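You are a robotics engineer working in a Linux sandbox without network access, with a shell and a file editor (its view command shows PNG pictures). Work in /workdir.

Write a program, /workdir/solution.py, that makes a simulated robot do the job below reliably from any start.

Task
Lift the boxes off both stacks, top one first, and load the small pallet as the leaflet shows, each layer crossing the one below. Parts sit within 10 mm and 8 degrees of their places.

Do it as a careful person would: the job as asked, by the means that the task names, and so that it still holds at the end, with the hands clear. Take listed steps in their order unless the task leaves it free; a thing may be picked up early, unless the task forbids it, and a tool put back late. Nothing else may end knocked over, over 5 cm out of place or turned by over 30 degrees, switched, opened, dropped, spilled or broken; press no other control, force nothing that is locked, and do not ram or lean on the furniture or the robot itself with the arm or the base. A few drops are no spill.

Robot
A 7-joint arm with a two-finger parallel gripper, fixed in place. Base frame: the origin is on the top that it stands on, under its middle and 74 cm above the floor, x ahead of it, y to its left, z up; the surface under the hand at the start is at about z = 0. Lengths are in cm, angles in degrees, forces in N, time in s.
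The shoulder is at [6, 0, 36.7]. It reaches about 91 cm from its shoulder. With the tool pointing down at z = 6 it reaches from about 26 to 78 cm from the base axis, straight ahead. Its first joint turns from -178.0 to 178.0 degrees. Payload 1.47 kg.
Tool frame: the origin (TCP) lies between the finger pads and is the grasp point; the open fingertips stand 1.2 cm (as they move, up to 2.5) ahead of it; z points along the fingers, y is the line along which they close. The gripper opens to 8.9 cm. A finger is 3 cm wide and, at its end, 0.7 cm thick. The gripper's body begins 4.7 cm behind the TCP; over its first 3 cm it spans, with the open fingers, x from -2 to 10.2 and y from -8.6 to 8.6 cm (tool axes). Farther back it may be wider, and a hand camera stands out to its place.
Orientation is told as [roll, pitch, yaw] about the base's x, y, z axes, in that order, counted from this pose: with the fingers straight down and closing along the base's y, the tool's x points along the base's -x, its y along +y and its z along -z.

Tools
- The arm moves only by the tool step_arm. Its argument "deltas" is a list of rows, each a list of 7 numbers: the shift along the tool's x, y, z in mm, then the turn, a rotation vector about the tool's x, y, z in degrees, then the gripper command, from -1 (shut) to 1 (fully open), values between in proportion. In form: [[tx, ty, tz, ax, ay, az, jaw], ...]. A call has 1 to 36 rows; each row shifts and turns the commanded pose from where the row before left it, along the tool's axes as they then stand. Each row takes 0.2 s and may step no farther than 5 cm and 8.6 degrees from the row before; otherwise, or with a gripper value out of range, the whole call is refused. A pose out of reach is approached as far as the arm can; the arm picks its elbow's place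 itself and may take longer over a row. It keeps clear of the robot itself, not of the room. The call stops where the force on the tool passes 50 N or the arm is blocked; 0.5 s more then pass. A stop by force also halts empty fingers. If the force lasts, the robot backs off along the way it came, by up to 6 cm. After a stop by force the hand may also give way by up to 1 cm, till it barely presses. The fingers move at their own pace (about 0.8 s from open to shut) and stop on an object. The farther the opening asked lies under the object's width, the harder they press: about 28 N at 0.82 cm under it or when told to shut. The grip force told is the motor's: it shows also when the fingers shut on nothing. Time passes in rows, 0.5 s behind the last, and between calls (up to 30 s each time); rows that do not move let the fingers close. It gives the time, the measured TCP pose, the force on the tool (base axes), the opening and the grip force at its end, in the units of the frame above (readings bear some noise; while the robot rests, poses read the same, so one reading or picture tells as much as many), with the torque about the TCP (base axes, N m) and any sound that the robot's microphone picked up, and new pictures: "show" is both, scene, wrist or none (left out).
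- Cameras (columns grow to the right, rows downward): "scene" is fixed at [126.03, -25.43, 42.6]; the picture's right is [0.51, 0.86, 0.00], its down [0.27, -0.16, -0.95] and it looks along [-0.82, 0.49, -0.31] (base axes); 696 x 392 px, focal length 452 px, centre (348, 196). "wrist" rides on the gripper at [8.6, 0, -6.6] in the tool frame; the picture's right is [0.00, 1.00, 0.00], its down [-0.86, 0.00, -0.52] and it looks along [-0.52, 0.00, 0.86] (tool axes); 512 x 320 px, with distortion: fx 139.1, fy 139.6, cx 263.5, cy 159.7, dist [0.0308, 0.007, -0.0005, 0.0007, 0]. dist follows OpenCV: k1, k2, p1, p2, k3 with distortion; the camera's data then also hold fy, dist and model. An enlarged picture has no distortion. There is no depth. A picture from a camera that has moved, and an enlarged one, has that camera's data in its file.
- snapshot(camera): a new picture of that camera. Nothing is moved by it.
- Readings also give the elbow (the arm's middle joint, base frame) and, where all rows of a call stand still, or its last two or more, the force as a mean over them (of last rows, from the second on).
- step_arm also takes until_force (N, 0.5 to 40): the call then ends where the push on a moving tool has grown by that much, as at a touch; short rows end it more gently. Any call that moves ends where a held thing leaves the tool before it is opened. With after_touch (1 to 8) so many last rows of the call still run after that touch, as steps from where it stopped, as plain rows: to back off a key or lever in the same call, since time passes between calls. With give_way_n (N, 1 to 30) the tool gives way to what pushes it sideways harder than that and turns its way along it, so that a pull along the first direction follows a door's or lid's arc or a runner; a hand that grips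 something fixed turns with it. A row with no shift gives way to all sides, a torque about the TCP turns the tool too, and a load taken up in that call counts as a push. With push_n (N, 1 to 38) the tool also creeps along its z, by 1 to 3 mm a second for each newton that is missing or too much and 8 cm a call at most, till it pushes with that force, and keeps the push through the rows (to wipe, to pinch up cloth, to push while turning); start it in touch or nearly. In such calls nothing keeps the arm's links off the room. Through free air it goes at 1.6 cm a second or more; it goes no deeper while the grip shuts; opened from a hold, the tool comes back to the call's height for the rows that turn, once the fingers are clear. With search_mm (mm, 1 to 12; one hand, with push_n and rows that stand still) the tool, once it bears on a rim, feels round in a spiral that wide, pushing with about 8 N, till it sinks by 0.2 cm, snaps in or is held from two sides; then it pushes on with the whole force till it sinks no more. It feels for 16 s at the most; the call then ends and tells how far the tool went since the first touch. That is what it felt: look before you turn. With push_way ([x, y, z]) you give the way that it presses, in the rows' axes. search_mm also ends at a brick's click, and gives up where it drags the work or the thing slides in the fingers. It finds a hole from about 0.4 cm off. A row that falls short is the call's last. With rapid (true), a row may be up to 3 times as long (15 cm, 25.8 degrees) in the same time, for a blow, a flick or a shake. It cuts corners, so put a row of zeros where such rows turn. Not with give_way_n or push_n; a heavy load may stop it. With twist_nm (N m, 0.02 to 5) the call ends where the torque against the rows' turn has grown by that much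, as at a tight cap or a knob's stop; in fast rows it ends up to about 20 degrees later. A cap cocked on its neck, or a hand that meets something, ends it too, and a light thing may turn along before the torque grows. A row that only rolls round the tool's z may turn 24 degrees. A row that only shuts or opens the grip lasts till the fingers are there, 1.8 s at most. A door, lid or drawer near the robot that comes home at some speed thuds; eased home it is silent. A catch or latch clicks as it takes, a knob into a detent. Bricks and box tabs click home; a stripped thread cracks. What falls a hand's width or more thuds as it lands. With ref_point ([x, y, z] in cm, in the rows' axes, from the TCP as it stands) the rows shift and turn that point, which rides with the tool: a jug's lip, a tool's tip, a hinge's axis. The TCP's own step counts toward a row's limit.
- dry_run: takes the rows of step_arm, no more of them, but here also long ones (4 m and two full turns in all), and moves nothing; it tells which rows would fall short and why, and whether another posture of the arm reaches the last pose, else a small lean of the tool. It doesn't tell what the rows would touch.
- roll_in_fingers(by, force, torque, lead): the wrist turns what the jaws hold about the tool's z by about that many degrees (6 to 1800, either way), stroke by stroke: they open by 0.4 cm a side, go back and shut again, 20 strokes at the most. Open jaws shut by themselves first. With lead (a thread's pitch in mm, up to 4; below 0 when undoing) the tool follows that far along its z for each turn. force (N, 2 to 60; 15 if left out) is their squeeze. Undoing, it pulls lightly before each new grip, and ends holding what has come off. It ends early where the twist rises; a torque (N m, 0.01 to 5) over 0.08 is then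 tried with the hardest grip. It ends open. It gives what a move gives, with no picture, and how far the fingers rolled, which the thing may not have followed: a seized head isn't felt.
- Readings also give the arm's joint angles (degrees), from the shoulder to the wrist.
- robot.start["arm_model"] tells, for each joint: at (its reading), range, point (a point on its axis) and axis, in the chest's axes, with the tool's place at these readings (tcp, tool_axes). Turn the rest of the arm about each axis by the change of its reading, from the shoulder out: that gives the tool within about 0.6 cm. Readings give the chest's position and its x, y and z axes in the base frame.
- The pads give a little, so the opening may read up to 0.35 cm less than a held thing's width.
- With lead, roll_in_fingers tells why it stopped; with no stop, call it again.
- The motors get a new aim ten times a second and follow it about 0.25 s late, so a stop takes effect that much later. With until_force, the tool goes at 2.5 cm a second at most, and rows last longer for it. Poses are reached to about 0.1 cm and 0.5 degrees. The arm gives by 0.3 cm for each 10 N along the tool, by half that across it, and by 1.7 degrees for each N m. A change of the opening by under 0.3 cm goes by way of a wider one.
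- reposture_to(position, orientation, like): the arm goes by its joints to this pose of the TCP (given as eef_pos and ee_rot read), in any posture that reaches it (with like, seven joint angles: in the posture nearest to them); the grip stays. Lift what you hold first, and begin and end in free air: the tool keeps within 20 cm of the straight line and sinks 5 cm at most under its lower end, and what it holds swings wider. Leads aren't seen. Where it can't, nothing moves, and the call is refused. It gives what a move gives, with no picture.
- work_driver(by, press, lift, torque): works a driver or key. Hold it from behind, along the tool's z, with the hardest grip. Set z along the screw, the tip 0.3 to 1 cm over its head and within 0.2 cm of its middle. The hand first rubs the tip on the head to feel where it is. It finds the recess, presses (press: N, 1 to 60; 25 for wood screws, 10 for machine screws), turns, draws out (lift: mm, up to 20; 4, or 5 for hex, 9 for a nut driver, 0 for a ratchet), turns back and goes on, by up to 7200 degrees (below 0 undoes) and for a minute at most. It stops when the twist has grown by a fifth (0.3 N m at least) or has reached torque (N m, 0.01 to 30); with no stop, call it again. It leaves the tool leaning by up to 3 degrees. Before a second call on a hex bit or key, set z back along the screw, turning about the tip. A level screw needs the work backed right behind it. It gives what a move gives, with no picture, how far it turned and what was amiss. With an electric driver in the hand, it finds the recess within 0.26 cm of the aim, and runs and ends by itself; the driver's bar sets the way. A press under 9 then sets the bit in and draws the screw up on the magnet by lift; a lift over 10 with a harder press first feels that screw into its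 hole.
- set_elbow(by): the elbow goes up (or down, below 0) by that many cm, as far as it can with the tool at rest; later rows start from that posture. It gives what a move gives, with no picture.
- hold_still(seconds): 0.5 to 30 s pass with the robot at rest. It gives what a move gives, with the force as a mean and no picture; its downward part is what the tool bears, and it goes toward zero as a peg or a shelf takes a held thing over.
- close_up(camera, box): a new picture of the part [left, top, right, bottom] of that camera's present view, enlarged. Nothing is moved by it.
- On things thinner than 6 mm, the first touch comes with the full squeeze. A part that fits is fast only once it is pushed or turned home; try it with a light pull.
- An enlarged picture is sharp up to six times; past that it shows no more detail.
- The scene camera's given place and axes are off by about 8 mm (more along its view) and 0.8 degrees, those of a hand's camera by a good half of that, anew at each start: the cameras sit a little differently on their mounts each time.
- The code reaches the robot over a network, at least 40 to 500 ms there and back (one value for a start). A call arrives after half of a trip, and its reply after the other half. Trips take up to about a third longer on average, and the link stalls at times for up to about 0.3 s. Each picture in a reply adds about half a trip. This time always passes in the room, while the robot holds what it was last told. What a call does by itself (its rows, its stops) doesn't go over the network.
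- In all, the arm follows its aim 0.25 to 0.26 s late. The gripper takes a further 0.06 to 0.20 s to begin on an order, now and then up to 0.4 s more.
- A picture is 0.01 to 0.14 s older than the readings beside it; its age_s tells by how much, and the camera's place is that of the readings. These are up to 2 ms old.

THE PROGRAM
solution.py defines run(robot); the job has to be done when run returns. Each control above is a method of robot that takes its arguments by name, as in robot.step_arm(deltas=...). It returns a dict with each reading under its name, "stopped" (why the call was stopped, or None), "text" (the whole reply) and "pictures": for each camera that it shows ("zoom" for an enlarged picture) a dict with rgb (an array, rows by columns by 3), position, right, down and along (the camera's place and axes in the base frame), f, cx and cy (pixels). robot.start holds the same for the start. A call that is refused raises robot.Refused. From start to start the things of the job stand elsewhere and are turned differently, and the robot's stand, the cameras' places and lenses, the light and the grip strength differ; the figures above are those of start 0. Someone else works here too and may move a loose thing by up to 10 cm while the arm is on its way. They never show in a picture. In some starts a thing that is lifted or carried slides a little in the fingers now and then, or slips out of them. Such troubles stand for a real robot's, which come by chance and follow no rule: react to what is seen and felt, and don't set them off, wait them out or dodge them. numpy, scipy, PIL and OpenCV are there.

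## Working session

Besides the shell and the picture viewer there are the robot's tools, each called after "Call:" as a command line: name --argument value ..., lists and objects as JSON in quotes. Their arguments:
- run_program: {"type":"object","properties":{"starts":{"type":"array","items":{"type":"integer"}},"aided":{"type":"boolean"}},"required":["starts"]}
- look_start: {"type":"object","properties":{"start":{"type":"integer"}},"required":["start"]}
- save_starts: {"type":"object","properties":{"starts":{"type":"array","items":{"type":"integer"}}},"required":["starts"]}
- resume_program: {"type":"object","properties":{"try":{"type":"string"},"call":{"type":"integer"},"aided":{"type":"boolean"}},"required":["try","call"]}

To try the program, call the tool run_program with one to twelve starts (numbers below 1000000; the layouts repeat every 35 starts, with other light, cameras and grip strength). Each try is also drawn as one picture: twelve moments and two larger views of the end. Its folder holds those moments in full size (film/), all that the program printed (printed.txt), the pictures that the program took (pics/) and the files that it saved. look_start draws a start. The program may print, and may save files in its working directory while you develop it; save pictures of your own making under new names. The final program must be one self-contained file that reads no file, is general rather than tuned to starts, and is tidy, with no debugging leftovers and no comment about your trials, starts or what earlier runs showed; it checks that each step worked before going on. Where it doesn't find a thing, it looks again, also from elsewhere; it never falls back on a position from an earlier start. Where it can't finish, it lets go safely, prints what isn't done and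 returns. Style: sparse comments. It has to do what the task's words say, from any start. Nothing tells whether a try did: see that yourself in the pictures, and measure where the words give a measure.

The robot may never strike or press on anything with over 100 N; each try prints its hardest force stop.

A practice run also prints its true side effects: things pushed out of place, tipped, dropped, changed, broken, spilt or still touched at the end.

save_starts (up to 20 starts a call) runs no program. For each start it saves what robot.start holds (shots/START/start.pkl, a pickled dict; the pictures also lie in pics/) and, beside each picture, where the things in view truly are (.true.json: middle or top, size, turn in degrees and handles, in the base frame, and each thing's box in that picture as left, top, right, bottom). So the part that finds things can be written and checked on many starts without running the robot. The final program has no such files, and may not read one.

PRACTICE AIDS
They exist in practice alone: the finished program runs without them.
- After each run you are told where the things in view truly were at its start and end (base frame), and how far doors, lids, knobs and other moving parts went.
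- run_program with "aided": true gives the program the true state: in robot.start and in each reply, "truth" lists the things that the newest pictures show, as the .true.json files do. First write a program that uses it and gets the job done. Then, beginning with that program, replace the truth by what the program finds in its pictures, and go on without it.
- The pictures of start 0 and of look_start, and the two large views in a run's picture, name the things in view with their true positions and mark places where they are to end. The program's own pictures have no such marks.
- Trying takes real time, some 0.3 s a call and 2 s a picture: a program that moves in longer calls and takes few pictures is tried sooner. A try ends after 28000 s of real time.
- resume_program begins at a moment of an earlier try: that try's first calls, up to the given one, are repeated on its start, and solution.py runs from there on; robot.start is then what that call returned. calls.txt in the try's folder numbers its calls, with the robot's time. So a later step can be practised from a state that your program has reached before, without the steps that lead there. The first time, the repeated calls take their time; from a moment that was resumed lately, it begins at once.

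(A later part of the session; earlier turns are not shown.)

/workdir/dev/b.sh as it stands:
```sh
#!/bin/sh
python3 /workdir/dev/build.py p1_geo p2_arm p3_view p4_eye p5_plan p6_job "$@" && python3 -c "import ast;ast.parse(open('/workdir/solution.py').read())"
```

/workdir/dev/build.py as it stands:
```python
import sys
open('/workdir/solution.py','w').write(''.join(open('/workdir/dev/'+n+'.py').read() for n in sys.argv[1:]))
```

```bash
cd /workdir/dev; cat p5_plan.py
```

```text
# ---------------------------------------------------------------- planning

class WideMove:
    """One way to take the wide box by an edge and to lay it down, far edge first.

    The box's frame is turned so that the hand comes along its x.
    """
    FACE = shift(-7) @ turn('z', 90) @ turn('x', -90)
    CREEP = 0.25   # the far edge slides on while the near one comes down

    def __init__(self, source, hold, place, tilt):
        self.source, self.hold, self.place, self.tilt = source, hold, place, tilt

    @property
    def depth(self):
        return 9.5 + apply(self.hold, np.array([[x, 0, tip_ahead(5)] for x in (-1.5, 1.5)]))[:, 0].max()

    @property
    def take(self):
        return self.source @ self.hold

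    @property
    def before(self):
        return self.take @ shift(z=-self.depth - 3)

    @property
    def land(self):
        return self.tipped(self.tilt) @ self.hold

    def tipped(self, angle):
        return self.place @ shift(9.5 - self.CREEP, 0, -2.5) @ turn('y', angle) @ shift(-9.5, 0, 2.5)

    def opened(self, pose, opening, before=5):
        """The pose that leaves the lower fingertip where it is while the hand opens."""
        return pose @ shift(0, np.sign(self.hold[2, 1]) * (opening - before) / 2, tip_ahead(before) - tip_ahead(opening))

    def lowering(self, pose):
        """The near edge goes down its arc on the lower finger, which then draws out."""
        height = self.depth * np.sin(np.radians(self.tilt)) + 0.9
        angles = np.linspace(self.tilt, np.degrees(np.arcsin(height / 19)), 5)
        arc = np.vstack([apply(self.tipped(angle), np.array([[-9.5, 0, -2.5]])) for angle in angles])
        stops = [shift(*(point - arc[0])) @ pose for point in arc[1:]]
        return stops + [shift(*(-(self.depth + 1.5) * self.place[:3, 0])) @ stops[-1]]

    @property
    def route(self):
        *_, low, out = self.lowering(self.opened(self.land, OPEN))
        return [raised(self.before, 28), self.before, self.take, raised(self.take, 25),
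                shift(z=12) @ self.land, self.land, low, out, raised(out, 22)]


def best_first(arm, choices, but, spheres=None, sideways=False):
    """Of (merit, route, label), those that the arm can follow: their labels and first postures, the best first."""
    if not choices:
        return []
    which, trails = arm.options([route for _, route, _ in choices], sideways)
    ease = arm.model.ease(trails, arm.room, spheres, but)
    merit = np.array([choices[i][0] for i in which]) + np.minimum(ease, 4) - np.abs(np.diff(trails, axis=1)).sum((1, 2)) / 400
    return [(choices[which[i]][2], trails[i, 0]) for i in np.argsort(-merit) if ease[i] > 0.5]


def plan_wide(arm, room, box, place):
    hand, choices = hand_spheres(OPEN), []
    for side, skew, roll in itertools.product(range(0, 360, 90), (0, -20, 20, -38, 38), (-90, 90)):
        source = box.pose @ turn('z', side)
        depths = np.arange(2.6 - 1.5 * abs(np.sin(np.radians(skew))), 1.3, -0.1)
        holds = np.array([shift(depth - 9.5) @ turn('z', skew) @ shift(-tip_ahead(5)) @ turn('y', 90) @ turn('z', roll)
                          for depth in depths])
        lower_tip = np.array([[x, -np.sign(roll) * 3.2, tip_ahead(5), 0] for x in (-1.5, 0, 1.5)])
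        fits = np.minimum(room.clearance(source @ holds, lower_tip, [box]) + 0.3,
                          room.clearance(source @ holds, hand[BEHIND_PADS])) > 0.7
        if not fits.any():
            continue
        depth, hold = depths[fits][0], holds[fits][0]
        laden = np.vstack([hand[BEHIND_PADS], np.pad(apply(inv(hold), box.skin((5, 5, 2))), ((0, 0), (0, 1)))])
        for heading, tilt in itertools.product(range(0, 360, 90), (24, 33, 42)):
            move = WideMove(source, hold, place @ turn('z', heading), tilt)
            route = move.route
            if arm.model.spare_reach(np.array(route)).min() < 0.5:
                continue
            gap = min(room.clearance(line(*route[:2]), hand).min(),
                      room.clearance(line(*route[1:4]), hand[BEHIND_PADS], [box]).min(),
                      room.clearance(line(*route[3:6], count=7), laden, [box, *room.of_kind('pallet')]).min(),
                      room.clearance(line(*route[5:]), hand[BEHIND_PADS], [box]).min())
            if gap > 0.5:
                choices.append((2 * min(gap, 2) + 2 * depth - abs(skew) / 30 - tilt / 15, route, move))
    return best_first(arm, sorted(choices, key=lambda choice: -choice[0])[:60], [box], sideways=True)


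def plan_push(arm, room, box, pushes):
    """Ways to slide the box with the flanks of the fingers.

    A push is told by its merit, the place where the upper edge is to end (x leads into the box) and its length.
    """
    openings, choices = (OPEN, 6, 3.5) if box.kind == 'wide' else (3.5,), []
    for (merit, edge, length), opening, lean, flip in itertools.product(pushes, openings, (0, 20, 40, 52, 60), (0, 180)):
        hand = hand_spheres(opening)
        end = edge @ turn('y', lean) @ shift(-1.5, 0, tip_ahead(opening) - 3.4 + lean / 28) @ turn('z', flip) @ DOWN
        start = shift(*(-(length + 1 - lean / 120) * edge[:3, 0])) @ end
        route = [arm.at_height(start, room.skyline() + 4), shift(z=4) @ start, start, end]
        gap = min(room.clearance(line(*route), hand, [box]).min(), room.clearance(line(*route[:3]), hand[BEHIND_PADS]).min())
        if gap > 0.6 and arm.model.spare_reach(np.array(route)).min() > 0.3:
            choices.append((merit + min(gap, 2) + opening / 2 - lean / 20, route, (opening, *route[1:])))
    return best_first(arm, choices, [box], hand_spheres(OPEN)[HOUSING])


def plan_centring(arm, room, box, place):
    """The wide box is pushed on the side that sticks out most."""
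    pushes = []
    for side in range(0, 360, 90):
        frame = place @ turn('z', side)
        seen = inv(frame) @ box.pose
        excess = 4.8 * abs(np.sin(np.radians(wrap(yaw_of(seen), 90)))) - seen[0, 3]
        pushes += [(10 * excess, frame @ shift(-9.5, seen[1, 3], 2.5), excess)] * int(excess > 0.25)
    return plan_push(arm, room, box, pushes)


def plan_freeing(arm, room, box, places):
    """A carton on the table that the hand can't take is slid to where it can."""
    home, pushes = box.pose, []
    body = np.pad(box.skin((9, 5, 1)), ((0, 0), (0, 1)))
    for side, length in itertools.product(range(4), (5, 9, 14)):
        frame = home @ turn('z', 90 * side) @ shift(length)
        box.pose = frame @ turn('z', -90 * side)
        gaps = room.clearance(line(home, box.pose, count=9), body, [box])
        if gaps.min() > min(gaps[0] - 0.2, 0.5) and room.table.distance(box.centre) < -8 and plan_carton(arm, room, box, places):
            pushes.append((-length / 2, frame @ shift(-box.half[side % 2], 0, 2.4), length))
    box.pose = home
    return plan_push(arm, room, box, pushes)


def slots(pallet, kind):
    corner = shift(LAYERS[kind] * (5.6 + GAP) / 2, (13 + GAP) / 2, 4.15 + 4.8 * ORDER.index(kind))
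    return [pallet.pose @ turn('z', angle) @ corner for angle in range(0, 360, 90)]


def misfit(box, place):
    """Up to 1 counts as well placed."""
    angle = wrap(yaw_of(box.pose) - yaw_of(place), 90 if box.kind == 'wide' else 180)
    return max(np.linalg.norm(box.centre - place[:3, 3]) / 0.45, abs(angle) / 3.5, tilt_of(box.pose) / 6)


class Grip:
    """A way to take a carton from above, with one of its sides up: off its middle, pitched along it, rolled across it."""

    def __init__(self, side, offset, flip, pitch, roll):
        self.frame, self.offset, self.roll, self.hand = inv(side), offset, roll, np.sign(roll) or 1
        self.length, self.breadth, self.height = np.abs(side[:3, :3]) @ CARTON
        self.lean = turn('y', pitch) @ turn('z', flip) @ DOWN
        deepest, slope = 4.2 - 1.5 * np.sin(np.radians(abs(pitch))), np.radians(abs(roll))
        self.overlap = min(3.2, deepest * np.cos(slope) - self.breadth * np.sin(slope))
        weak = max(0, 2.4 - self.overlap)
        self.cost = abs(offset) * (0.5 + 2 * weak) + (pitch / 25) ** 2 + abs(pitch) / 30 + abs(roll) / 3 + 3 * weak
        self.slant, self.opening = (pitch, roll), np.clip(self.width(roll) + 1.7, 8.0, OPEN)
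        self.take, self.hold = self.pose(roll), self.pose(0)
        self.lifted = shift(*(self.frame[:3, 1:3] @ (-roll / 16, 2.5))) @ self.take

    def width(self, roll):
        return (self.breadth + self.overlap * np.sin(np.radians(abs(roll)))) / np.cos(np.radians(roll))

    def pose(self, roll):
        """The tool in the carton's frame. A carton taken aslant swings flat about its upper edge."""
        width = self.width(roll)
        return (self.frame @ shift(self.offset, self.hand * self.breadth / 2, self.height / 2) @ turn('x', roll)
                @ shift(0, -self.hand * width / 2, -self.overlap) @ self.lean @ shift(z=-tip_ahead(width)))

    def held(self, opening):
        rolls = np.linspace(0, abs(self.roll), 9)
        return self.pose(self.hand * np.interp(opening + 0.05, self.width(rolls), rolls))

    def suits(self, box):
        """It has to bear the carton's torque, and the camera has to see an upright carton's top."""
        return (self.overlap > 0.55 and abs(self.offset) < min(5.4 * self.overlap / WEIGHTS[box.kind], self.length / 2 - 1.5)
                and (box.tumbled or apply(self.hold, CAMERA)[0, 2] > 4.4))


@functools.cache
def grips_for(side):
    ways = itertools.product((0, 90) if side > 3 else (0,), either_way(1.8, 3, 4.5), (0, 180),
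                             either_way(15, 30, 45), either_way(8, 14, 19, 23, 26, 29, 32))
    return [Grip(turn('z', across) @ SIDES[side], *way) for across, *way in ways]


def carry_height(room, box, start, end):
    """How high the middle of the carton has to pass over what lies along its way."""
    way = np.array([(*point, z) for point in np.linspace(start[:2, 3], end[:2, 3], 16) for z in range(2, 28, 4)])
    near = [block.top for block in room.blocks(box) if block.top < 35 and block.distance(way).min() < 9]
    return max(near + [start[2, 3] - 2.4, end[2, 3] - 2.4]) + (9.5 if box.tumbled else 4.9)


def plan_carton(arm, room, box, places):
    """Ways to bring the carton to one of the places, the best first: the grip, the place and the first posture."""
    if not places:
        return []
    sides = np.flatnonzero(SIDES[:, 2, :3] @ box.pose[2, :3] > 0.55) if box.tumbled else [0]
    grips = [grip for side in sides for grip in grips_for(side) if grip.suits(box)]
    takes, holds = box.pose @ np.array([grip.take for grip in grips]), np.array([grip.hold for grip in grips])
    hand, fingers = hand_spheres(OPEN), hand_spheres(8.0)[PADS]

    def strain(poses, backs, wider=0.0):
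        but = [box] + [thing for thing in room.things if thing.top < poses[0, 2, 3] - 1 and not box.tumbled]
        gap = np.min([np.minimum(room.clearance(poses @ shift(z=-back), fingers, but) + 0.4 - wider,
                                 room.clearance(poses @ shift(z=-back), hand[BEHIND_PADS], [box] * (poses is not takes)))
                      for back in backs], 0)
        spare = arm.model.spare_reach(poses)
        return np.where((gap > 0.6) & (spare > 0.3) & (poses[:, 2, 2] < -0.4),
                        3 * np.maximum(0, 1.5 - gap) + np.maximum(0, 2 - spare) + np.maximum(0, spare - 42), np.inf)

    ends = [place @ turn('z', end) for place in places for end in (0, 180)]
    twists = [abs(wrap(yaw_of(end) - bearing(end[:3, 3]) - yaw_of(box.pose) + bearing(box.centre))) for end in ends]
    inboard = takes[:, :3, 0] @ turn('z', bearing(box.centre))[:3, 0] < -0.5
    costs = np.array([strain(end @ holds, [0]) + twist / 120 + (radius(box.centre) > FAR) * radius(end[:3, 3]) / 4
                      for end, twist in zip(ends, twists)])
    costs += strain(takes, [0, 4, 8], np.array([grip.opening / 2 - 4 for grip in grips]))
    costs += [grip.cost + 3 * box.balked.count(grip.slant) for grip in grips] + inboard
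    costs[costs > np.sort(costs, axis=0)[1]] = np.inf
    order = np.argsort(costs, axis=None)[:min(np.isfinite(costs).sum(), 400)]
    found = []
    for first in range(0, len(order), 25):
        batch, routes = list(zip(*np.unravel_index(order[first:first + 25], costs.shape))), []
        if found and found[0][0] < costs[batch[0]] + 0.5:
            break
        for e, g in batch:
            take, put, height = takes[g], ends[e] @ holds[g], carry_height(room, box, box.pose, ends[e])
            routes.append([arm.at_height(take @ shift(z=-8.5), room.skyline() + 4), take @ shift(z=-8.5), take,
                           arm.at_height(take, take[2, 3] + height - box.centre[2]),
                           shift(z=height - ends[e][2, 3]) @ put, put, put @ shift(z=-8)])
        which, trails = arm.options(routes)
        for i, trail, ease in zip(which, trails, arm.model.ease(trails, room, hand[HOUSING], [box])):
            e, g = batch[i]
            if ease > 0.3:
                cost = costs[e, g] + 2 * max(0, 2.5 - ease) + np.abs(trail[:, [2, 6]]).max(0).sum() / 300
                found.append((cost, (grips[g], ends[e]), trail[0]))
        found.sort(key=lambda entry: entry[0])
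    return [entry[1:] for entry in found]


def plan_setting_down(arm, room, box):
    """Ways to set a carton on the open table: upright, or else on end, which is half way there, or else as it lies."""
    places, side = room.open_places(box), SIDES[(SIDES[:, 2, :3] @ box.pose[2, :3]).argmax()]
    for rest in (SIDES[0], SIDES[4], side)[:3 if box.tumbled else 1]:
        rise = shift(z=np.abs(rest[2, :3]) @ box.half - box.half[2])
        plans = plan_carton(arm, room, box, [place @ rise @ turn('z', angle) @ rest
                                             for place in places for angle in range(0, 360 if box.tumbled else 90, 90)])
        if plans:
            return plans
    return []
```

```bash
cd /workdir/dev; cat p6_job.py; cat x_dev.py; cat x_drop.py; cat /workdir/tmp/t4.py
```

```text
# ---------------------------------------------------------------- the job

class Job:
    def __init__(self, robot):
        self.room = Room()
        self.arm = Arm(robot, self.room)
        self.eye = Eye(self.arm, self.room)
        self.undone = list(ORDER)

    @property
    def pallet(self):
        return self.room.of_kind('pallet')[0]

    def work(self):
        self.eye.survey()
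        source = self.load_wide()
        self.undone.remove('wide')
        self.eye.uncover(source)
        for kind in LAYERS:
            self.load_layer(kind)
            self.undone.remove(kind)

    def begin(self, plans):
        """Takes the hand to the start of the best plan that it can get to."""
        for plan, posture in plans:
            if self.arm.travel(posture):
                return plan
        raise Trouble('the arm has no way to get at a box')

    def let_go(self):
        """Sets down what the hand may hold, draws it back and opens it."""
        arm = self.arm
        if arm.holds(4.8):
            arm.move(shift(z=3 - arm.aim[2, 3]) @ arm.aim, step=0.5, until_force=3)
            arm.grip(8.0)
        arm.move(arm.aim @ shift(z=-6), step=1.5, until_force=15)
        arm.grip(OPEN)

    def load_wide(self):
        """Gives the place that the wide box came from."""
        box, place = self.room.of_kind('wide')[0], self.pallet.pose @ shift(z=4.05)
        source = box.centre
        for attempt in range(9):
            try:
                if box.top > 12:
                    self.carry_wide(box, place)
                else:
                    self.push(plan_centring(self.arm, self.room, box, place))
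            except Trouble:
                self.let_go()
            self.eye.recover(box)
            if misfit(box, place) < 1 + attempt / 7:
                return source
            source = box.centre if box.top > 12 else source
        raise Trouble('the wide box does not lie at its place')

    def carry_wide(self, box, place):
        arm = self.arm
        move = self.begin(plan_wide(arm, self.room, box, place))
        arm.go(move.before)
        arm.settle(move.before)
        face = self.eye.face('wide', move.source @ move.FACE, FLANK)
        if face is None or steps_needed(face, move.source @ move.FACE, 1, 5) > 1:
            raise Trouble('the wide box is not where it was')
        arm.go(move.take, step=1, until_force=8)
        arm.grip(0)
        arm.go(shift(z=1.5) @ move.take, step=0.5)
        arm.go(raised(move.take, 25), step=2.5)
        self.feel_wide(move)
        arm.go(shift(z=12) @ move.land, step=2.5)
        box.pose = move.place
        self.feel_wide(move)
        arm.go(shift(z=2.5) @ move.land, step=2.5)
        arm.move(shift(z=-2) @ move.land, step=0.3, until_force=1.5)
        arm.grip(5.6)
        openings = list(np.linspace(5.6, OPEN, 9)[1:])
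        arm.play([move.opened(arm.aim, opening, 5.6) for opening in openings], openings)
        *arc, out = move.lowering(arm.aim)
        arm.move(*arc, step=0.7, until_force=6)
        arm.go(out, step=0.6)
        arm.go(raised(out, 22))

    def feel_wide(self, move):
        """Finds out how the wide box sits in the fingers."""
        if not self.arm.holds(5):
            raise Trouble('the wide box is not in the hand')
        expected = self.arm.pose @ inv(move.hold) @ move.FACE
        face = self.eye.face('wide', expected, FLANK)
        if face is not None and steps_needed(face, expected, 1.2, 4) > 1:
            move.hold = move.FACE @ inv(face) @ self.arm.pose

    def push(self, plans):
        arm = self.arm
        arm.jaw, above, start, end = self.begin(plans)
        arm.go(above, above, step=2)
        arm.go(start, step=1, until_force=5)
        arm.settle(start)
        arm.go(end, end, step=0.4, until_force=12)
        arm.go(shift(z=4) @ between(end, start, 0.5), step=1)

    def load_layer(self, kind):
        boxes, places = self.room.of_kind(kind), slots(self.pallet, kind)
        tries = dict.fromkeys(boxes, 0)
        for _ in range(24):
            if kind == 'white':
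                self.draw_in()
            tasks = self.tasks(tries, places)
            if not tasks:
                self.inspect(boxes)
                tasks = self.tasks(tries, places)
                if not tasks:
                    return
            box, plans = self.choose(tasks)
            if not plans:
                self.free([(box, free) for box, free in tasks if box.top < 6])
                continue
            tries[box] += min(misfit(box, slot) for slot in places) < 4
            if not self.bring(box, plans):
                self.inspect([other for other in boxes if other is not box and self.pallet.distance(other.centre * (1, 1, 0)) < 3])
        raise Trouble(f'the {kind} boxes do not sit at their places')

    def choose(self, tasks):
        """The first carton that can go to a place, or else one that can be set down to be gripped anew."""
        for (box, places), direct in [(task, direct) for direct in (True, False) for task in tasks]:
            if direct and not box.tumbled:
                plans = plan_carton(self.arm, self.room, box, places)
            else:
                plans = plan_setting_down(self.arm, self.room, box)
            if plans:
                return box, plans
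        return None, []

    def bring(self, box, plans):
        grip, place = self.begin(plans)
        try:
            (self.turn_carton if box.tumbled else self.carry_carton)(box, grip, place)
            return True
        except Trouble:
            if self.arm.jaw == 0 and np.linalg.norm((self.arm.pose[:3, 3] - box.centre)[:2]) > 9:
                box.pose = shift(*self.arm.pose[:2, 3], box.centre[2]) @ turn('z', yaw_of(box.pose))
            self.let_go()
            self.eye.recover(box)
            return False

    def draw_in(self):
        """A bottom carton that lies far out is set down nearer, before the load grows into the arm's way."""
        for box in self.room.of_kind('green'):
            if radius(box.centre) > FAR and not self.room.covered(box):
                plans = plan_setting_down(self.arm, self.room, box)
                if plans:
                    self.bring(box, plans)

    def free(self, tasks):
        for box, places in tasks:
            plans = plan_freeing(self.arm, self.room, box, places)
            if plans:
                try:
                    self.push(plans)
                except Trouble:
                    self.let_go()
                box.pose = shift(*(plans[0][0][3] - plans[0][0][2])[:3, 3] * 0.8) @ box.pose
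                return self.eye.recover(box)
        raise Trouble('the hand has no way to get at a box')

    def tasks(self, tries, places):
        """The cartons that have yet to be moved, the most urgent first, each with the places open to it."""
        loose, free, crooked = list(tries), [], []
        for place in places:
            box = min(tries, key=lambda box: misfit(box, place))
            if misfit(box, place) > 6:
                free.append(place)
                continue
            loose.remove(box)
            if misfit(box, place) > 1 + 0.25 * tries[box]:
                crooked.append((box, [place]))
        loose.sort(key=lambda box: min(np.linalg.norm((box.centre - self.pallet.centre)[:2]), 90 - radius(box.centre)))
        tasks = crooked + [(box, free) for box in loose]
        return sorted(tasks, key=lambda task: (self.room.covered(task[0]), tilt_of(task[0].pose) < 5))

    def inspect(self, boxes):
        views = self.eye.look_down(np.append(self.pallet.centre[:2], boxes[0].top), 22) if boxes else []
        for box in boxes:
            if not (views and self.eye.confirm(box, views)):
                self.eye.recover(box)

    def carry_carton(self, box, grip, place):
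        arm, planned = self.arm, box.pose
        self.hover(box, grip)
        trusted, self.eye.just_found = self.eye.just_found is box, None
        if not (self.eye.confirm(box, [self.eye.look()]) or trusted):
            raise Trouble('the carton is not where it was')
        if steps_needed(planned, box.pose, 0.8, 4) > 1:
            return
        height = self.pick(box, grip, place)
        hold = self.feel_carton(box, grip.held(arm.opening), anywhere=True)
        outward, source = (place - self.pallet.pose)[:2, 3], box.pose
        for goal, margin in ((place, 0.45), (place, 1.5), (source, 0)):
            arm.go(raised(goal, height) @ hold)
            box.pose = goal
            hold = self.feel_carton(box, hold)
            if self.lay(goal @ hold, shift(*(margin * outward / np.linalg.norm(outward)))):
                break
            arm.go(raised(arm.aim, height + hold[2, 3]), step=1.5)
        if goal is source or not self.eye.confirm(box, [self.eye.look()]):
            raise Trouble('the carton did not get to its place')

    def turn_carton(self, box, grip, place):
        arm = self.arm
        self.hover(box, grip)
        height = self.pick(box, grip, place)
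        put = place @ grip.held(arm.opening)
        arm.go(shift(z=height - place[2, 3]) @ put, step=2)
        box.pose = place
        arm.move(shift(z=-2) @ put, step=0.5, until_force=2.5)
        arm.grip(8.0)
        arm.go(arm.aim @ shift(z=-8), step=1.5)
        self.eye.recover(box)

    def hover(self, box, grip):
        self.arm.jaw = OPEN if tilt_of(box.pose) > 1 else grip.opening
        self.arm.go(box.pose @ grip.take @ shift(z=-8.5))

    def pick(self, box, grip, place):
        """Grips the carton and lifts it. Gives the height at which its middle is to pass."""
        arm, take, height = self.arm, box.pose @ grip.take, carry_height(self.room, box, box.pose, place) + 2
        arm.go(take @ shift(z=-6))
        if not arm.move(take, step=1.2, until_force=8):
            box.balked.append(grip.slant)
            raise Trouble('the hand met something on its way to a carton')
        arm.settle(take)
        arm.grip(0)
        if not arm.holds(grip.breadth):
            raise Trouble('the fingers did not get the carton')
        arm.go(box.pose @ grip.lifted, step=0.8)
        arm.go(arm.at_height(take, take[2, 3] + height - box.centre[2]), step=2.5)
        return height

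    def feel_carton(self, box, hold, anywhere=False):
        """Finds out how the carton sits in the fingers."""
        if not self.arm.holds(5.6):
            raise Trouble('the carton is not in the hand')
        expected = self.arm.pose @ inv(hold)
        top = self.eye.face(box.kind, expected, LID, anywhere)
        return hold if top is None or steps_needed(top, expected, 0.35, 2.5) < 1 else inv(top) @ self.arm.pose

    def lay(self, put, outside):
        """Comes down a little outside the place, slides in, and lets go once the carton is borne there."""
        arm, low = self.arm, shift(z=0.8) @ put
        arm.go(raised(outside @ low, arm.aim[2, 3]))
        if not arm.move(outside @ low, step=1, until_force=5):
            if arm.aim[2, 3] > low[2, 3] + 2.5:
                return False
            low = raised(low, arm.aim[2, 3] + 0.6)
        if not arm.move(low, step=0.5, until_force=12):
            return False
        arm.settle(low)
        if arm.move(shift(z=-3) @ arm.aim, step=0.25, until_force=2.5):
            return False
        arm.grip(8.0)
        arm.go(put @ shift(z=-8), step=2)
        return True


def run(robot):
    job = Job(robot)
    try:
        job.work()
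    except (Trouble, robot.Refused) as trouble:
        job.let_go()
        print(f"Stopped: {trouble}. Not done: loading the {', '.join(job.undone)} boxes.")
    job.arm.move(job.arm.at_height(job.arm.aim, 36), until_force=15)


# DEV harness
import pickle, time, traceback
np.set_printoptions(precision=2, suppress=True, linewidth=250)
KIND={'wide':'wide','brow':'brown','whit':'white','gree':'green','smal':'pallet'}
class D: f=None; truth=[]; pics=[]; arm=None; fits=[]; last={}
def log(*a):
    print('%.0f'%D.arm.reading['clock'],*a,file=D.f,flush=True)
def truth_err(kind,pose,size=None):
    if kind=='wide' and size is not None and size[1]<3: pose=pose@inv(WideMove.FACE)
    T=[t for t in D.truth if KIND.get(t['name'][:4])==kind]
    if not T: return 'no truth'
    t=min(T,key=lambda t:np.linalg.norm(t['centre']-pose[:3,3]))
    e=pose[:3,3]-t['centre']
    return 'err %.2f %s yaw %.1f tilt %.0f/%s'%(np.linalg.norm(e),e,wrap(yaw_of(pose)-t['yaw'],90 if kind=='wide' else 180),tilt_of(pose),t['tilt'])
_look=Eye.look
def look(self):
    rows, columns = self.arm.robot.start['pictures']['wrist']['rgb'].shape[:2]
    r=self.arm.robot.close_up(camera='wrist', box=[0, 0, columns, rows]); D.truth=r.get('truth',[])
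    p=r['pictures']['zoom']; D.pics.append((p,self.arm.pose,self.arm.opening,D.truth,self.arm.reading['clock']))
    v=View(p,self.camera,self.arm.pose,self.arm.opening); v.n=len(D.pics)-1
    return v
Eye.look=look
_locate=locate
def locate(block,views,others,spans=(1.5,1.5,8),ways=FLAT):
    p0=block.pose; s=_locate(block,views,others,spans,ways)
    import sys
    who=sys._getframe(1).f_code.co_name
    if who!='scan' or s>0.5:
        d=difference(p0,block.pose)
        log('    %s<%s %s pic %s sup %.2f moved %s %s | %s'%(who,sys._getframe(2).f_code.co_name,block.kind,[v.n for v in views],s,d[0]@p0[:3,:3],d[1].round(0),truth_err(block.kind,block.pose,block.half) if who!='scan' else block.centre))
    if who!='scan':
        c=views[0].camera
        D.fits.append(dict(who=who+'<'+sys._getframe(2).f_code.co_name,kind=block.kind,size=2*block.half,start=p0,end=block.pose,pics=[v.n for v in views],others=[(o.kind,o.pose,2*o.half) for o in others],spans=spans,ways=ways,mount=c.mount,cast=c.cast,sup=s))
    return s
_hunt=hunt
def hunt(box,views,room,point,span):
    s,b=_hunt(box,views,room,point,span); c=views[0].camera
    log('    hunt',box.kind,'pic',[v.n for v in views],'span',span,'score %.2f'%s,b.centre,'up',b.pose[2,:3],truth_err(b.kind,b.pose))
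    D.fits.append(dict(who='hunt',kind=box.kind,size=2*box.half,start=shift(*point),end=b.pose,pics=[v.n for v in views],others=[(o.kind,o.pose,2*o.half) for o in room.blocks(box)],spans=span,ways=None,mount=c.mount,cast=c.cast,sup=s))
    return s,b
def traced(cls,name,describe=lambda *a:''):
    f=getattr(cls,name)
    def g(self,*a,**k):
        log(name,describe(self,*a))
        try: return f(self,*a,**k)
        except Trouble as e:
            if not getattr(e,'told',0):
                e.told=1; r=D.arm.reading; tb=traceback.extract_tb(e.__traceback__)
                log('!! TROUBLE',e,'|',[t.line[:60] for t in tb if t.name not in('g','go')][-1],r['eef_pos'],'o',r['opening'],'F',r['contact_force'],r.get('sound',''))
            raise
    setattr(cls,name,g)
traced(Job,'carry_carton',lambda s,b,g,p:'%s %s o%g R%d p%.0f -> %s q %s'%(b.kind,b.centre,g.offset,g.roll,np.degrees(np.arcsin(-g.lean[0,2])),p[:2,3],D.arm.joints[0].round().astype(int)))
for n in('turn_carton','carry_wide','push','let_go','inspect','load_wide','load_layer'): traced(Job,n)
for n in('survey','recover','find','map_table'): traced(Eye,n)
_begin=Job.begin
def begin(self,plans):
    p=_begin(self,plans)
    if isinstance(p,WideMove): log('   wide plan depth %.1f tilt %d skew %.0f heading %.0f'%(p.depth,p.tilt,np.degrees(np.arctan2(p.hold[1,2],p.hold[0,2])),wrap(yaw_of(p.place)-yaw_of(self.pallet.pose))),D.arm.joints[0].round())
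    return p
Job.begin=begin
_play=Arm.play
def play(self,poses,jaws=None,**k):
    ok=_play(self,poses,jaws,**k); r=self.reading
    if r.get('sound') or (not ok and k.get('until_force',9)>2.6): log('      stop:',(r['stopped'] or '')[:70],r['eef_pos'],'goal',poses[-1][:3,3],'F',r['contact_force'],'o',r['opening'],r.get('sound') or '')
    return ok
Arm.play=play
_init=Job.__init__
class Spy:
    def __init__(s,r): s.r=r
    def __getattr__(s,n): return getattr(s.r,n)
    def reposture_to(s,**k):
        try: return s.r.reposture_to(**k)
        except s.r.Refused as e:
            log('      refused',str(e)[:200],D.arm.joints[0].round(),np.round(k['like']),np.round(k['position'])); raise
def init(self,robot):
    _init(self,Spy(robot)); D.arm=self.arm; D.job=self
Job.__init__=init
def verdict(robot):
    T={}
    for src in [p[3] for p in D.pics[:8]]+[robot.snapshot(camera='scene').get('truth',[])]:
        for t in src:
            if 'pallet' in t['name'][:12] and 'leaf' not in t['name']: T['pallet']=t
    if not T: return
    pal=Block('pallet',shift(*T['pallet']['centre'])@turn('z',T['pallet']['yaw'])); out=[]
    S=robot.snapshot(camera='scene').get('truth',[])+robot.snapshot(camera='wrist').get('truth',[])
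    for kind in ORDER:
        places=[pal.pose@shift(z=4.05)] if kind=='wide' else [s@shift(-LAYERS[kind]*0.125,-0.125) for s in slots(pal,kind)]
        seen=[t for t in S if KIND.get(t['name'][:4])==kind]; es=[]
        for p in places:
            t=min(seen,key=lambda t:np.linalg.norm(t['centre']-p[:3,3]),default=None)
            es.append('-' if t is None else '%.2f/%.0f'%(np.linalg.norm((t['centre']-p[:3,3])[:2])+max(0,abs(t['centre'][2]-p[2,3])-.3),abs(wrap(t['yaw']-yaw_of(p),90 if kind=='wide' else 180))+t['tilt']))
        out.append(kind[0]+' '+' '.join(es))
    log('VERDICT pallet',(D.job.pallet.centre-pal.centre)[:2],' | '.join(out))
_run=run
def run(robot):
    D.f=open('log.txt','w'); D.pics=[]; D.fits=[]; t=time.process_time()
    try: _run(robot)
    except Exception as e: log(traceback.format_exc()); print('CRASH',repr(e)[:100])
    finally:
        try: verdict(robot)
        except Exception as e: log('no verdict',repr(e))
        c=D.job.eye.camera; log('END cpu %.0f pics %d'%(time.process_time()-t,len(D.pics)),D.job.undone,'mount',*difference(np.eye(4),c.mount),'cast',c.cast,[(b.kind,b.centre,2*b.half) for b in D.job.room.fixtures[2:]+[D.job.room.table]])
        pickle.dump((D.pics,D.fits),open('pics.pkl','wb'))


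# DEV: lays some cartons down tumbled, to practise the righting
_pick=Job.pick
SCEN={}
def pick(self,box,grip,place):
    h=_pick(self,box,grip,place); arm=self.arm
    if box.tumbled or getattr(box,'done',0): return h
    box.done=1; self.n=getattr(self,'n',0)+1
    seed=int(abs(arm.robot.start['eef_pos'][0]*100)); rng=np.random.default_rng(seed+self.n)
    if self.n not in (1+seed%4,5+seed//4%4,9+seed//16%4): return h
    spots=self.room.open_places(box)
    if not spots: log('no spot'); return h
    mode=rng.choice(['side','side','end','high'])
    spot=spots[0]@turn('z',rng.uniform(-60,60)); hold=grip.held(arm.opening); found=None
    if mode=='high':   # beside the load
        d=(box.centre-self.pallet.centre)*(1,1,0); spot=shift(*(self.pallet.centre*(1,1,0)+d/np.linalg.norm(d)*rng.uniform(9,14)),)@shift(z=h-3)@turn('z',yaw_of(box.pose))
        cands=[spot@hold]
    else:
        cands=[shift(z=6 if mode=='side' else 7)@spot@turn('z',z)@(turn('x',s*58) if mode=='side' else turn('y',s*72))@hold for z in (0,90,180,270) for s in (1,-1)]
    for c in sorted(cands,key=lambda c:steps_needed(arm.aim,c,99,1)):
        route=[raised(arm.aim,30),raised(c,32),c]; tr,miss=arm.model.follow(arm.joints,np.array([route]))
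        if miss[0]<0.2 and arm.model.ease(tr,self.room,hand_spheres(6),[box])[0]>0.7: found=route; break
    if found is None: log('no drop route',mode); return h
    arm.go(*found,step=2.5); arm.grip(OPEN); arm.go(raised(arm.aim@shift(z=-5),24),step=2); arm.grip(0); log('DROPPED',mode,box.kind,c[:3,3])
    box.pose=shift(*c[:2,3],box.centre[2])@turn('z',yaw_of(box.pose))
    raise Trouble('dropped for practice')
Job.pick=pick
exec(open('/workdir/dev/rep.py').read().split("if __name__")[0])
q,aim,things,fix,pose=pickle.load(open('/workdir/tmp/m1/state.pkl','rb'))
class R: start=pickle.load(open('/workdir/shots/1/start.pkl','rb'))
room=Room(); room.things=[Block(*b) for b in things]; room.fixtures=[Block(*b) for b in fix]; arm=Arm(R,room); K=arm.model
print(q.round(),K.limits.T,aim,pose[:3,3],K.ease(q[None],room),K.spare_reach(aim))
for extra in (4,10,18,26):
    h=room.skyline()+extra; g=arm.at_height(aim,h); here,miss=K.approach(q,g[None],15); print(h,g[:3,3],here.round(),miss,K.ease(here[None],room,hand_spheres(OPEN)))
```

```bash
cd /workdir/dev; cat ed.py; sh b.sh x_dev x_drop; OMP_NUM_THREADS=1 python3 /workdir/tmp/t4.py; tail -30 /workdir/tmp/m1/log.txt | cut -c1-260
```

```text
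def sub(f,a,b):
    s=open('/workdir/dev/'+f).read(); assert s.count(a)==1,(f,a,s.count(a)); open('/workdir/dev/'+f,'w').write(s.replace(a,b))
def between(f,a,b,new):
    s=open('/workdir/dev/'+f).read(); i=s.index(a); j=s.index(b,i) if b else len(s); open('/workdir/dev/'+f,'w').write(s[:i]+new+s[j:])
[[-170.   80.   60.   41.    0.  118. -113.]] [[-175. -116. -175.   -3. -175.  -95. -175.]
 [ 175.  118.  175.  181.  175.  178.  175.]] [[  0.32  -0.18   0.93 -30.45]
 [ -0.1   -0.98  -0.15 -39.11]
 [  0.94  -0.04  -0.33  24.49]
 [  0.     0.     0.     1.  ]] [  2.7  -37.71   7.2 ] [-0.1] 0.7828138619129845
21.699999999999996 [-29.77 -38.38  24.49] [[-175.   78.   60.   50.    0.  115. -113.]] [0.] [-0.95]
27.699999999999996 [-29.77 -38.38  27.7 ] [[-175.   76.   61.   49.    2.  116. -111.]] [0.06] [-1.]
35.699999999999996 [-29.77 -38.38  35.7 ] [[-173.   71.   64.   43.    6.  122. -104.]] [0.] [-0.67]
43.699999999999996 [-28.4  -36.92  43.7 ] [[-175.   64.   64.   46.   14.  125.  -99.]] [1.07] [-1.]
169     confirm<carry_carton brown pic [37] sup 1.00 moved [-0.06 -0.01  0.  ] [0. 0. 0.] | err 0.10 [ 0.09  0.01 -0.05] yaw 0.0 tilt 0/0
169 inspect 
176     confirm<inspect brown pic [38, 39] sup 0.99 moved [ 0.   -0.01  0.  ] [ 0.  0. -0.] | err 0.06 [-0.01  0.02 -0.05] yaw -0.1 tilt 0/0
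176     confirm<inspect brown pic [38, 39] sup 0.99 moved [-0.02 -0.03  0.  ] [ 0.  0. -0.] | err 0.06 [ 0.03 -0.   -0.05] yaw -0.1 tilt 0/0
176     confirm<inspect brown pic [38, 39] sup 0.95 moved [-0.04  0.03  0.  ] [ 0.  0. -0.] | err 0.06 [-0.03 -0.02 -0.05] yaw -0.2 tilt 0/0
176     confirm<inspect brown pic [38, 39] sup 0.94 moved [0.04 0.   0.  ] [ 0.  0. -0.] | err 0.07 [ 0.05  0.   -0.05] yaw -0.1 tilt 0/0
176 load_layer 
179 carry_carton white [ 12.12 -38.59   7.2 ] o0 R0 p-0 -> [ 25.25 -24.95] q [-81   1   0 145   0  34  14]
179     confirm<carry_carton white pic [40] sup 1.00 moved [0.19 0.03 0.  ] [0. 0. 1.] | err 0.01 [-0.   -0.01  0.  ] yaw -0.1 tilt 0/0
196     confirm<carry_carton white pic [43] sup 1.00 moved [-0.02 -0.    0.  ] [0. 0. 0.] | err 0.06 [ 0.   -0.03 -0.05] yaw 0.0 tilt 0/0
199 carry_carton white [ 56.08 -22.38   7.2 ] o0 R0 p-0 -> [ 38.75 -31.04] q [-24  22   0 107   0  51  19]
200     confirm<carry_carton white pic [44] sup 1.00 moved [-0.28 -0.14  0.  ] [0. 0. 0.] | err 0.04 [-0.02  0.03  0.  ] yaw 0.1 tilt 0/0
217     confirm<carry_carton white pic [47] sup 1.00 moved [-0.03 -0.    0.  ] [0. 0. 0.] | err 0.05 [ 0.    0.01 -0.05] yaw 0.0 tilt 0/0
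219 carry_carton white [ 53.49 -40.46   7.2 ] o1.8 R0 p-0 -> [ 35.05 -21.25] q [-40  33   0  91   0  57  21]
221     confirm<carry_carton white pic [48] sup 1.00 moved [0.14 0.13 0.  ] [ 0.  0. -1.] | err 0.00 [ 0. -0.  0.] yaw 0.0 tilt 0/0
228     face<feel_carton white pic [49] sup 0.88 moved [-0.14 -0.    0.96] [ 0. -0. -0.] | err 0.22 [ 0.07 -0.13  0.16] yaw 0.0 tilt 0/0
228     face<feel_carton white pic [49] sup 0.49 moved [0.27 0.02 1.42] [-0. -9. -0.] | err 0.82 [-0.14  0.22 -0.78] yaw 0.0 tilt 9/0
228     face<feel_carton white pic [49] sup 0.88 moved [-0.14 -0.    0.16] [ 0. -0. -0.] | err 0.21 [ 0.07 -0.13  0.15] yaw 0.0 tilt 0/0
231     face<feel_carton white pic [50] sup 0.87 moved [-0.12 -0.01  0.95] [-0. -0.  0.] | err 0.20 [0.13 0.   0.15] yaw 0.0 tilt 0/0
231     face<feel_carton white pic [50] sup 0.18 moved [0.16 0.01 0.85] [-0. -5. -0.] | err 1.36 [-0.16 -0.01 -1.35] yaw 0.0 tilt 5/0
231     face<feel_carton white pic [50] sup 0.87 moved [-0.14 -0.01  0.16] [-0. -0. -0.] | err 0.21 [0.14 0.01 0.16] yaw 0.0 tilt 0/0
239     confirm<carry_carton white pic [51] sup 1.00 moved [ 0.02 -0.    0.  ] [ 0.  0. -0.] | err 0.05 [-0.02  0.   -0.05] yaw -0.0 tilt 0/0
242 carry_carton white [  2.8 -37.9   7.2] o-1.8 R0 p-0 -> [ 28.95 -34.75] q [-95  -4   0 141   0  43  -1]
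243     confirm<carry_carton white pic [52] sup 1.00 moved [0.18 0.11 0.  ] [0. 0. 0.] | err 0.01 [ 0.   -0.01  0.  ] yaw -0.0 tilt 0/0
260       stop:  [-28.58, -42.13, 23.59] goal [-30.4  -43.39  24.  ] F [0, 0, 0] o 8.9 
260 !! TROUBLE a move ended short (out of reach) |  [-28.58, -42.13, 23.59] o 8.9 F [0, 0, 0] 
260 let_go 
262       stop:  [-30.45, -39.11, 24.49] goal [-34.2  -41.23  25.5 ] F [0, 0, 0] o 8.9 
263 VERDICT pallet [0. 0.] w 0.45/0 | b 0.18/0 0.16/0 0.16/0 0.20/0 | w 0.18/0 0.18/0 10.31/90 0.20/0 | g 41.71/85 32.80/5 36.65/60 35.30/47
263 END cpu 61 pics 53 ['white', 'green'] mount [-0.01  0.01 -0.  ] [0.01 0.01 0.01] cast [-0.  0.] [('leaflet', array([53.28,  1.68, 13.3 ]), array([42. , 30.5,  0.4])), ('wall', array([32.13, 33.  ,  0.  ]), array([240.,  10., 130.])), ('table', array([ 30.0
```

```bash
cd /workdir/dev; cat mock.py
```

```text
"""Crude kinematic stand-in with a ray-cast camera, to exercise rarely used paths offline."""
import sys,pickle,time,os,traceback
import numpy as np
src=open('/workdir/tmp/mock_solution.py').read(); exec(src); exec(open('/workdir/dev/x_layouts.py').read())
COL={'wide':(190,175,130),'brown':(180,142,95),'white':(215,215,208),'green':(68,122,85),'pallet':(170,158,134),'leaflet':(200,200,192),'table':(75,103,126),'plate':(40,40,42),'wall':(130,140,148)}
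NAME={'wide':'wide flat','brown':'brown g','white':'white c','green':'green f','pallet':'small pallet'}
class Mock:
    class Refused(Exception): pass
    def __init__(s,k,seed,events):
        s.rng=np.random.default_rng(seed); s.start=pickle.load(open(f'/workdir/shots/{k}/start.pkl','rb')); s.K=Kinematics(s.start); T=LAYOUTS[k]
        s.things=[Block(KIND[t['name'][:4]],shift(*t['centre'])@turn('z',t['yaw'])) for t in T if t['name'][:4] in KIND]
        s.pal=P=[t for t in s.things if t.kind=='pallet'][0]; bench=s.bench=shift(*P.centre[:2])@turn('z',yaw_of(P.pose)); L=[t for t in T if 'leaflet' in t['name']]
        lp=shift(*L[0]['centre'][:2])@turn('z',L[0]['yaw']) if L else bench@shift(16,30)
        s.fix=[Block('leaflet',lp@shift(0,-1.5,13.3)@turn('x',60)),Block('wall',bench@shift(0,61),(240,10,130)),Block('table',bench@shift(-2,16,-2),(140,80,4))]
        s.q=np.array([s.start['joint angles']],float); s.aim=s.tool; s.open=OPEN; s.held=None; s.clock=0; s.events=dict(events); s.picks=0; s.notes=[]; s.due=None; s.worst=9
    tool=property(lambda s:s.K.forward(s.q)[0][0])
    def read(s,stopped=None,**k):
        t=s.tool; return dict(eef_pos=t[:3,3].round(2).tolist(),ee_rot=Rotation.from_matrix((t@DOWN)[:3,:3]).as_euler('xyz',degrees=True).tolist(),opening=s.open,stopped=stopped,clock=s.clock,contact_force=[0,0,0],truth=[dict(name=NAME[b.kind],centre=b.centre.copy(),yaw=yaw_of(b.pose),tilt=round(tilt_of(b.pose))) for b in s.things],**{'joint angles':s.q[0].tolist()},**k)
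    def gap(s,pts,but): return np.min([b.distance(pts) for b in s.things+s.fix if b not in but],0)
    def drop(s,b,roll=0):
        b.pose=b.pose@turn('x',roll); side=SIDES[(SIDES[:,2,:3]@b.pose[2,:3]).argmax()]; b.pose=shift(*b.centre)@turn('z',yaw_of(b.pose@inv(side)))@side
        h=np.abs(b.pose[2,:3])@b.half
        for _ in range(60):
            pts=apply(b.pose,b.skin((9,5,5))*0.97)*(1,1,0); under=[(t.top,t) for t in s.things if t is not b and t.centre[2]<b.centre[2] and t.distance(pts+(0,0,t.centre[2])).min()<0]
            top,t=max(under,key=lambda u:u[0],default=(0,None))
            if t is None or min(u.distance(np.append(b.centre[:2],u.centre[2])) for z,u in under if z>top-0.5)<0.6: break
            d=(b.centre-t.centre)*(1,1,0); b.pose=shift(*d/np.linalg.norm(d)*0.5)@b.pose
        b.pose=shift(z=top+h-b.centre[2])@b.pose
    def jaws(s,w):
        t=s.tool
        if s.held and w>s.open+0.2:
            b=s.held[0]; s.held=None
            if b.kind=='wide' and tilt_of(b.pose)>5:
                far=apply(b.pose,b.skin((3,3,2))); c=apply(b.pose,np.array([[0,0,-2.5]]))[0]; low=far[np.argsort(far[:,2])[:3]].mean(0); d=(c-low)*(1,1,0); b.pose=shift(*(low+d/np.linalg.norm(d)*9.25+s.rng.normal(0,.3,3)+(0,0,3)))@turn('z',yaw_of(shift()@b.pose)); s.ghost=b
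            s.drop(b)
        if s.held: return
        if w<3:
            for b in s.things:
                p=apply(t,np.array([[0,y,tip_ahead(6)-0.3] for y in np.linspace(-s.open/2,s.open/2,41)])); ins=b.distance(p)<0
                if b.kind!='pallet' and ins.any() and not(ins[0] or ins[-1]):
                    ax=np.abs(t[:3,1]@b.pose[:3,:3]).argmax(); y=b.pose[:3,ax]*np.sign(b.pose[:3,ax]@t[:3,1]); R=np.eye(4); R[:3,:3]=Rotation.align_vectors([t[:3,1]],[y])[0].as_matrix()
                    c=b.centre.copy(); pose=shift(*c)@R@shift(*-c)@b.pose; rel=inv(t)@pose; rel[1,3]=0; s.held=(b,rel); s.open=2*b.half[ax]; s.picks+=1; s.due=s.events.pop(s.picks,None); s.since=0; s.lifted=False; return
        s.open=w
    ghost=None
    def put(s,pose):
        s.q=s.K.approach(s.q,pose[None],8)[0]
        if s.held: s.held[0].pose=s.tool@s.held[1]
    def touch(s):
        h=hand_spheres(s.open); but=[s.held[0]] if s.held else [s.ghost]; pts=apply(s.tool,h[:,:3]); g=(s.gap(pts,but)-h[:,3]).min()
        if s.held and s.lifted: b=s.held[0]; g=min(g,s.gap(apply(b.pose,b.skin((14,7,2))),but).min())
        return g
    def step_arm(s,deltas,until_force=None):
        assert 1<=len(deltas)<=36
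        for r in deltas:
            assert np.linalg.norm(r[:3])<=50 and np.linalg.norm(r[3:6])<=8.6 and abs(r[6])<=1.0001,r
            a=s.aim; b=a@nudge(np.r_[np.array(r[:3])/10,r[3:6]]); s.jaws((r[6]+1)/2*OPEN); n=int(np.linalg.norm(r[:3])/(1.5 if until_force else 15))+1; s.clock+=0.2
            for i in range(n):
                g0=s.touch() if until_force else 0; p0=s.tool; s.aim=between(a,b,(i+1)/n); s.put(s.aim); d=(s.tool-p0)[:3,3]
                if s.held: s.since+=np.linalg.norm(d); s.lifted|=s.since>6
                if until_force and until_force>=12 and not s.held and abs(d[2])<0.05:
                    h=hand_spheres(s.open); pts=apply(s.tool,h[:,:3])
                    for t in s.things:
                        if t.kind!='pallet' and (t.distance(pts)-h[:,3]).min()<0.05: t.pose=shift(*d[:2])@t.pose
                    continue
                g=s.touch()
                if until_force and g<-0.03 and g<g0: return s.read('force')
                if g<-0.5 and not until_force and s.worst>g+0.3: s.worst=g; s.notes.append('HIT %.1f at %.0fs'%(g,s.clock))
            if s.held and s.due and s.since>s.due[1]:
                e,_,*a=s.due; s.due=None; box=s.held[0]; s.notes.append('%s %s at %.0fs'%(e,box.kind,s.clock))
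                if e=='slide': s.held=(box,s.held[1]@shift(a[0],0,a[1])@turn('y',a[2]))
                else:
                    s.held=None; s.open=0.0; box.pose=shift(*s.rng.normal(0,1,2))@box.pose@turn('z',s.rng.normal(0,15)); s.drop(box,*a); s.notes[-1]+=' -> %s'%box.centre.round()
        s.clock+=0.6; return s.read()
    def reposture_to(s,position,orientation,like):
        for q in np.linspace(s.q[0],like,12):
            s.q=q[None]
            if s.touch()<-0.3: s.notes.append('HIT swing %.0fs'%s.clock); break
        s.q=np.array([like]); s.aim=s.tool; s.clock+=2.5; s.ghost=None
        for b in s.things:
            if 'move' in s.events and b.kind=='green' and b.top<6 and s.picks>=s.events['move'] and b.distance(s.aim[:3,3]*(1,1,0))<8:
                old=b.pose
                for _ in range(50):
                    b.pose=shift(*(turn('z',s.rng.uniform(0,360))[:3,0]*s.rng.uniform(4,10)))@old@turn('z',s.rng.normal(0,10))
                    if s.gap(apply(b.pose,b.skin((9,5,1))),[b]).min()>0.5 and STAND[0].distance(apply(b.pose,b.skin())).min()>0.5 and radius(b.centre)<83: s.notes.append('moved to %s'%b.centre.round()); break
                else: b.pose=old
                del s.events['move']
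        return s.read()
    def snapshot(s,camera): return s.read()
    def close_up(s,camera,box):
        t=s.tool; R=np.array([[0,1,0],[-.857,0,-.515],[-.515,0,.857]]).T; R=t[:3,:3]@R; e=apply(t,CAMERA)[0]; f=145.
        rays=plane(np.arange(512)-256.,np.arange(320)-160.,f).reshape(-1,3)@R.T; depth=np.full(len(rays),1e9); rgb=np.tile(np.float32([185,190,205]),(len(rays),1))
        P=s.pal; parts=[b for b in s.things if b is not P]+s.fix+STAND[:1]+[Block('pallet',P.pose@shift(x,0,1.3),(3.2,20,0.5)) for x in np.linspace(-8.4,8.4,5)]+[Block('plate',P.pose@shift(z=-1),(19,19,1))]
        for b in parts:
            o=(e-b.centre)@b.pose[:3,:3]; r=(rays@b.pose[:3,:3]).T+1e-9; a,c=(-b.half-o)[:,None]/r,(b.half-o)[:,None]/r; near=np.minimum(a,c); t0=near.max(0); hit=(t0<np.maximum(a,c).min(0))&(t0>0)&(t0<depth)
            depth[hit]=t0[hit]; ax=near[:,hit].argmax(0); rgb[hit]=np.array(COL[b.kind])*(0.55+0.45*np.abs(b.pose[2,ax]))[:,None]
            if b.kind in LAYERS:
                p=o[:,None]+r[:,hit]*t0[hit]; along=np.where(ax==0,p[1],p[0]); half=np.where(ax==0,2.8,6.5); c=rgb[hit]
                c[(ax<2)&(np.abs(p[2]+1.83)<0.24)]=(230,230,230) if b.kind=='green' else (50,60,110)
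                c[(ax<2)&(np.abs(p[2]-0.5)<0.6)&(np.abs(along)<half*.75)&(along%0.7<0.25)]=(230,230,230) if b.kind=='green' else (30,30,30); rgb[hit]=c
        im=cv2.GaussianBlur(rgb.reshape(320,512,3),(0,0),0.6)+s.rng.normal(0,1.5,(320,512,3))
        return s.read(pictures={'zoom':dict(rgb=im.clip(0,255).astype(np.uint8),position=e,right=R[:,0],down=R[:,1],along=R[:,2],f=f,cx=256.,cy=160.)})
if __name__=='__main__':
    ev=eval(sys.argv[1])
    for k in map(int,sys.argv[2:]):
        os.makedirs(f'/workdir/tmp/m{k}',exist_ok=True); os.chdir(f'/workdir/tmp/m{k}'); rng=np.random.default_rng(k+int(os.environ.get('SEED',0))); t=time.time()
        m=Mock(k%35,k,ev(rng) if callable(ev) else ev); run(m); L=open('log.txt').read().splitlines()
        v=[l for l in L if 'VERDICT' in l]; worst=max(float(x.split('/')[0]) for x in v[0].split(']')[1].split() if '/' in x) if v else -1
        print(k,'%.0fs'%(time.time()-t),'worst %.2f'%worst,'troubles',sum('!!' in l for l in L),'push',sum(' push ' in l for l in L),m.notes,flush=True)
```

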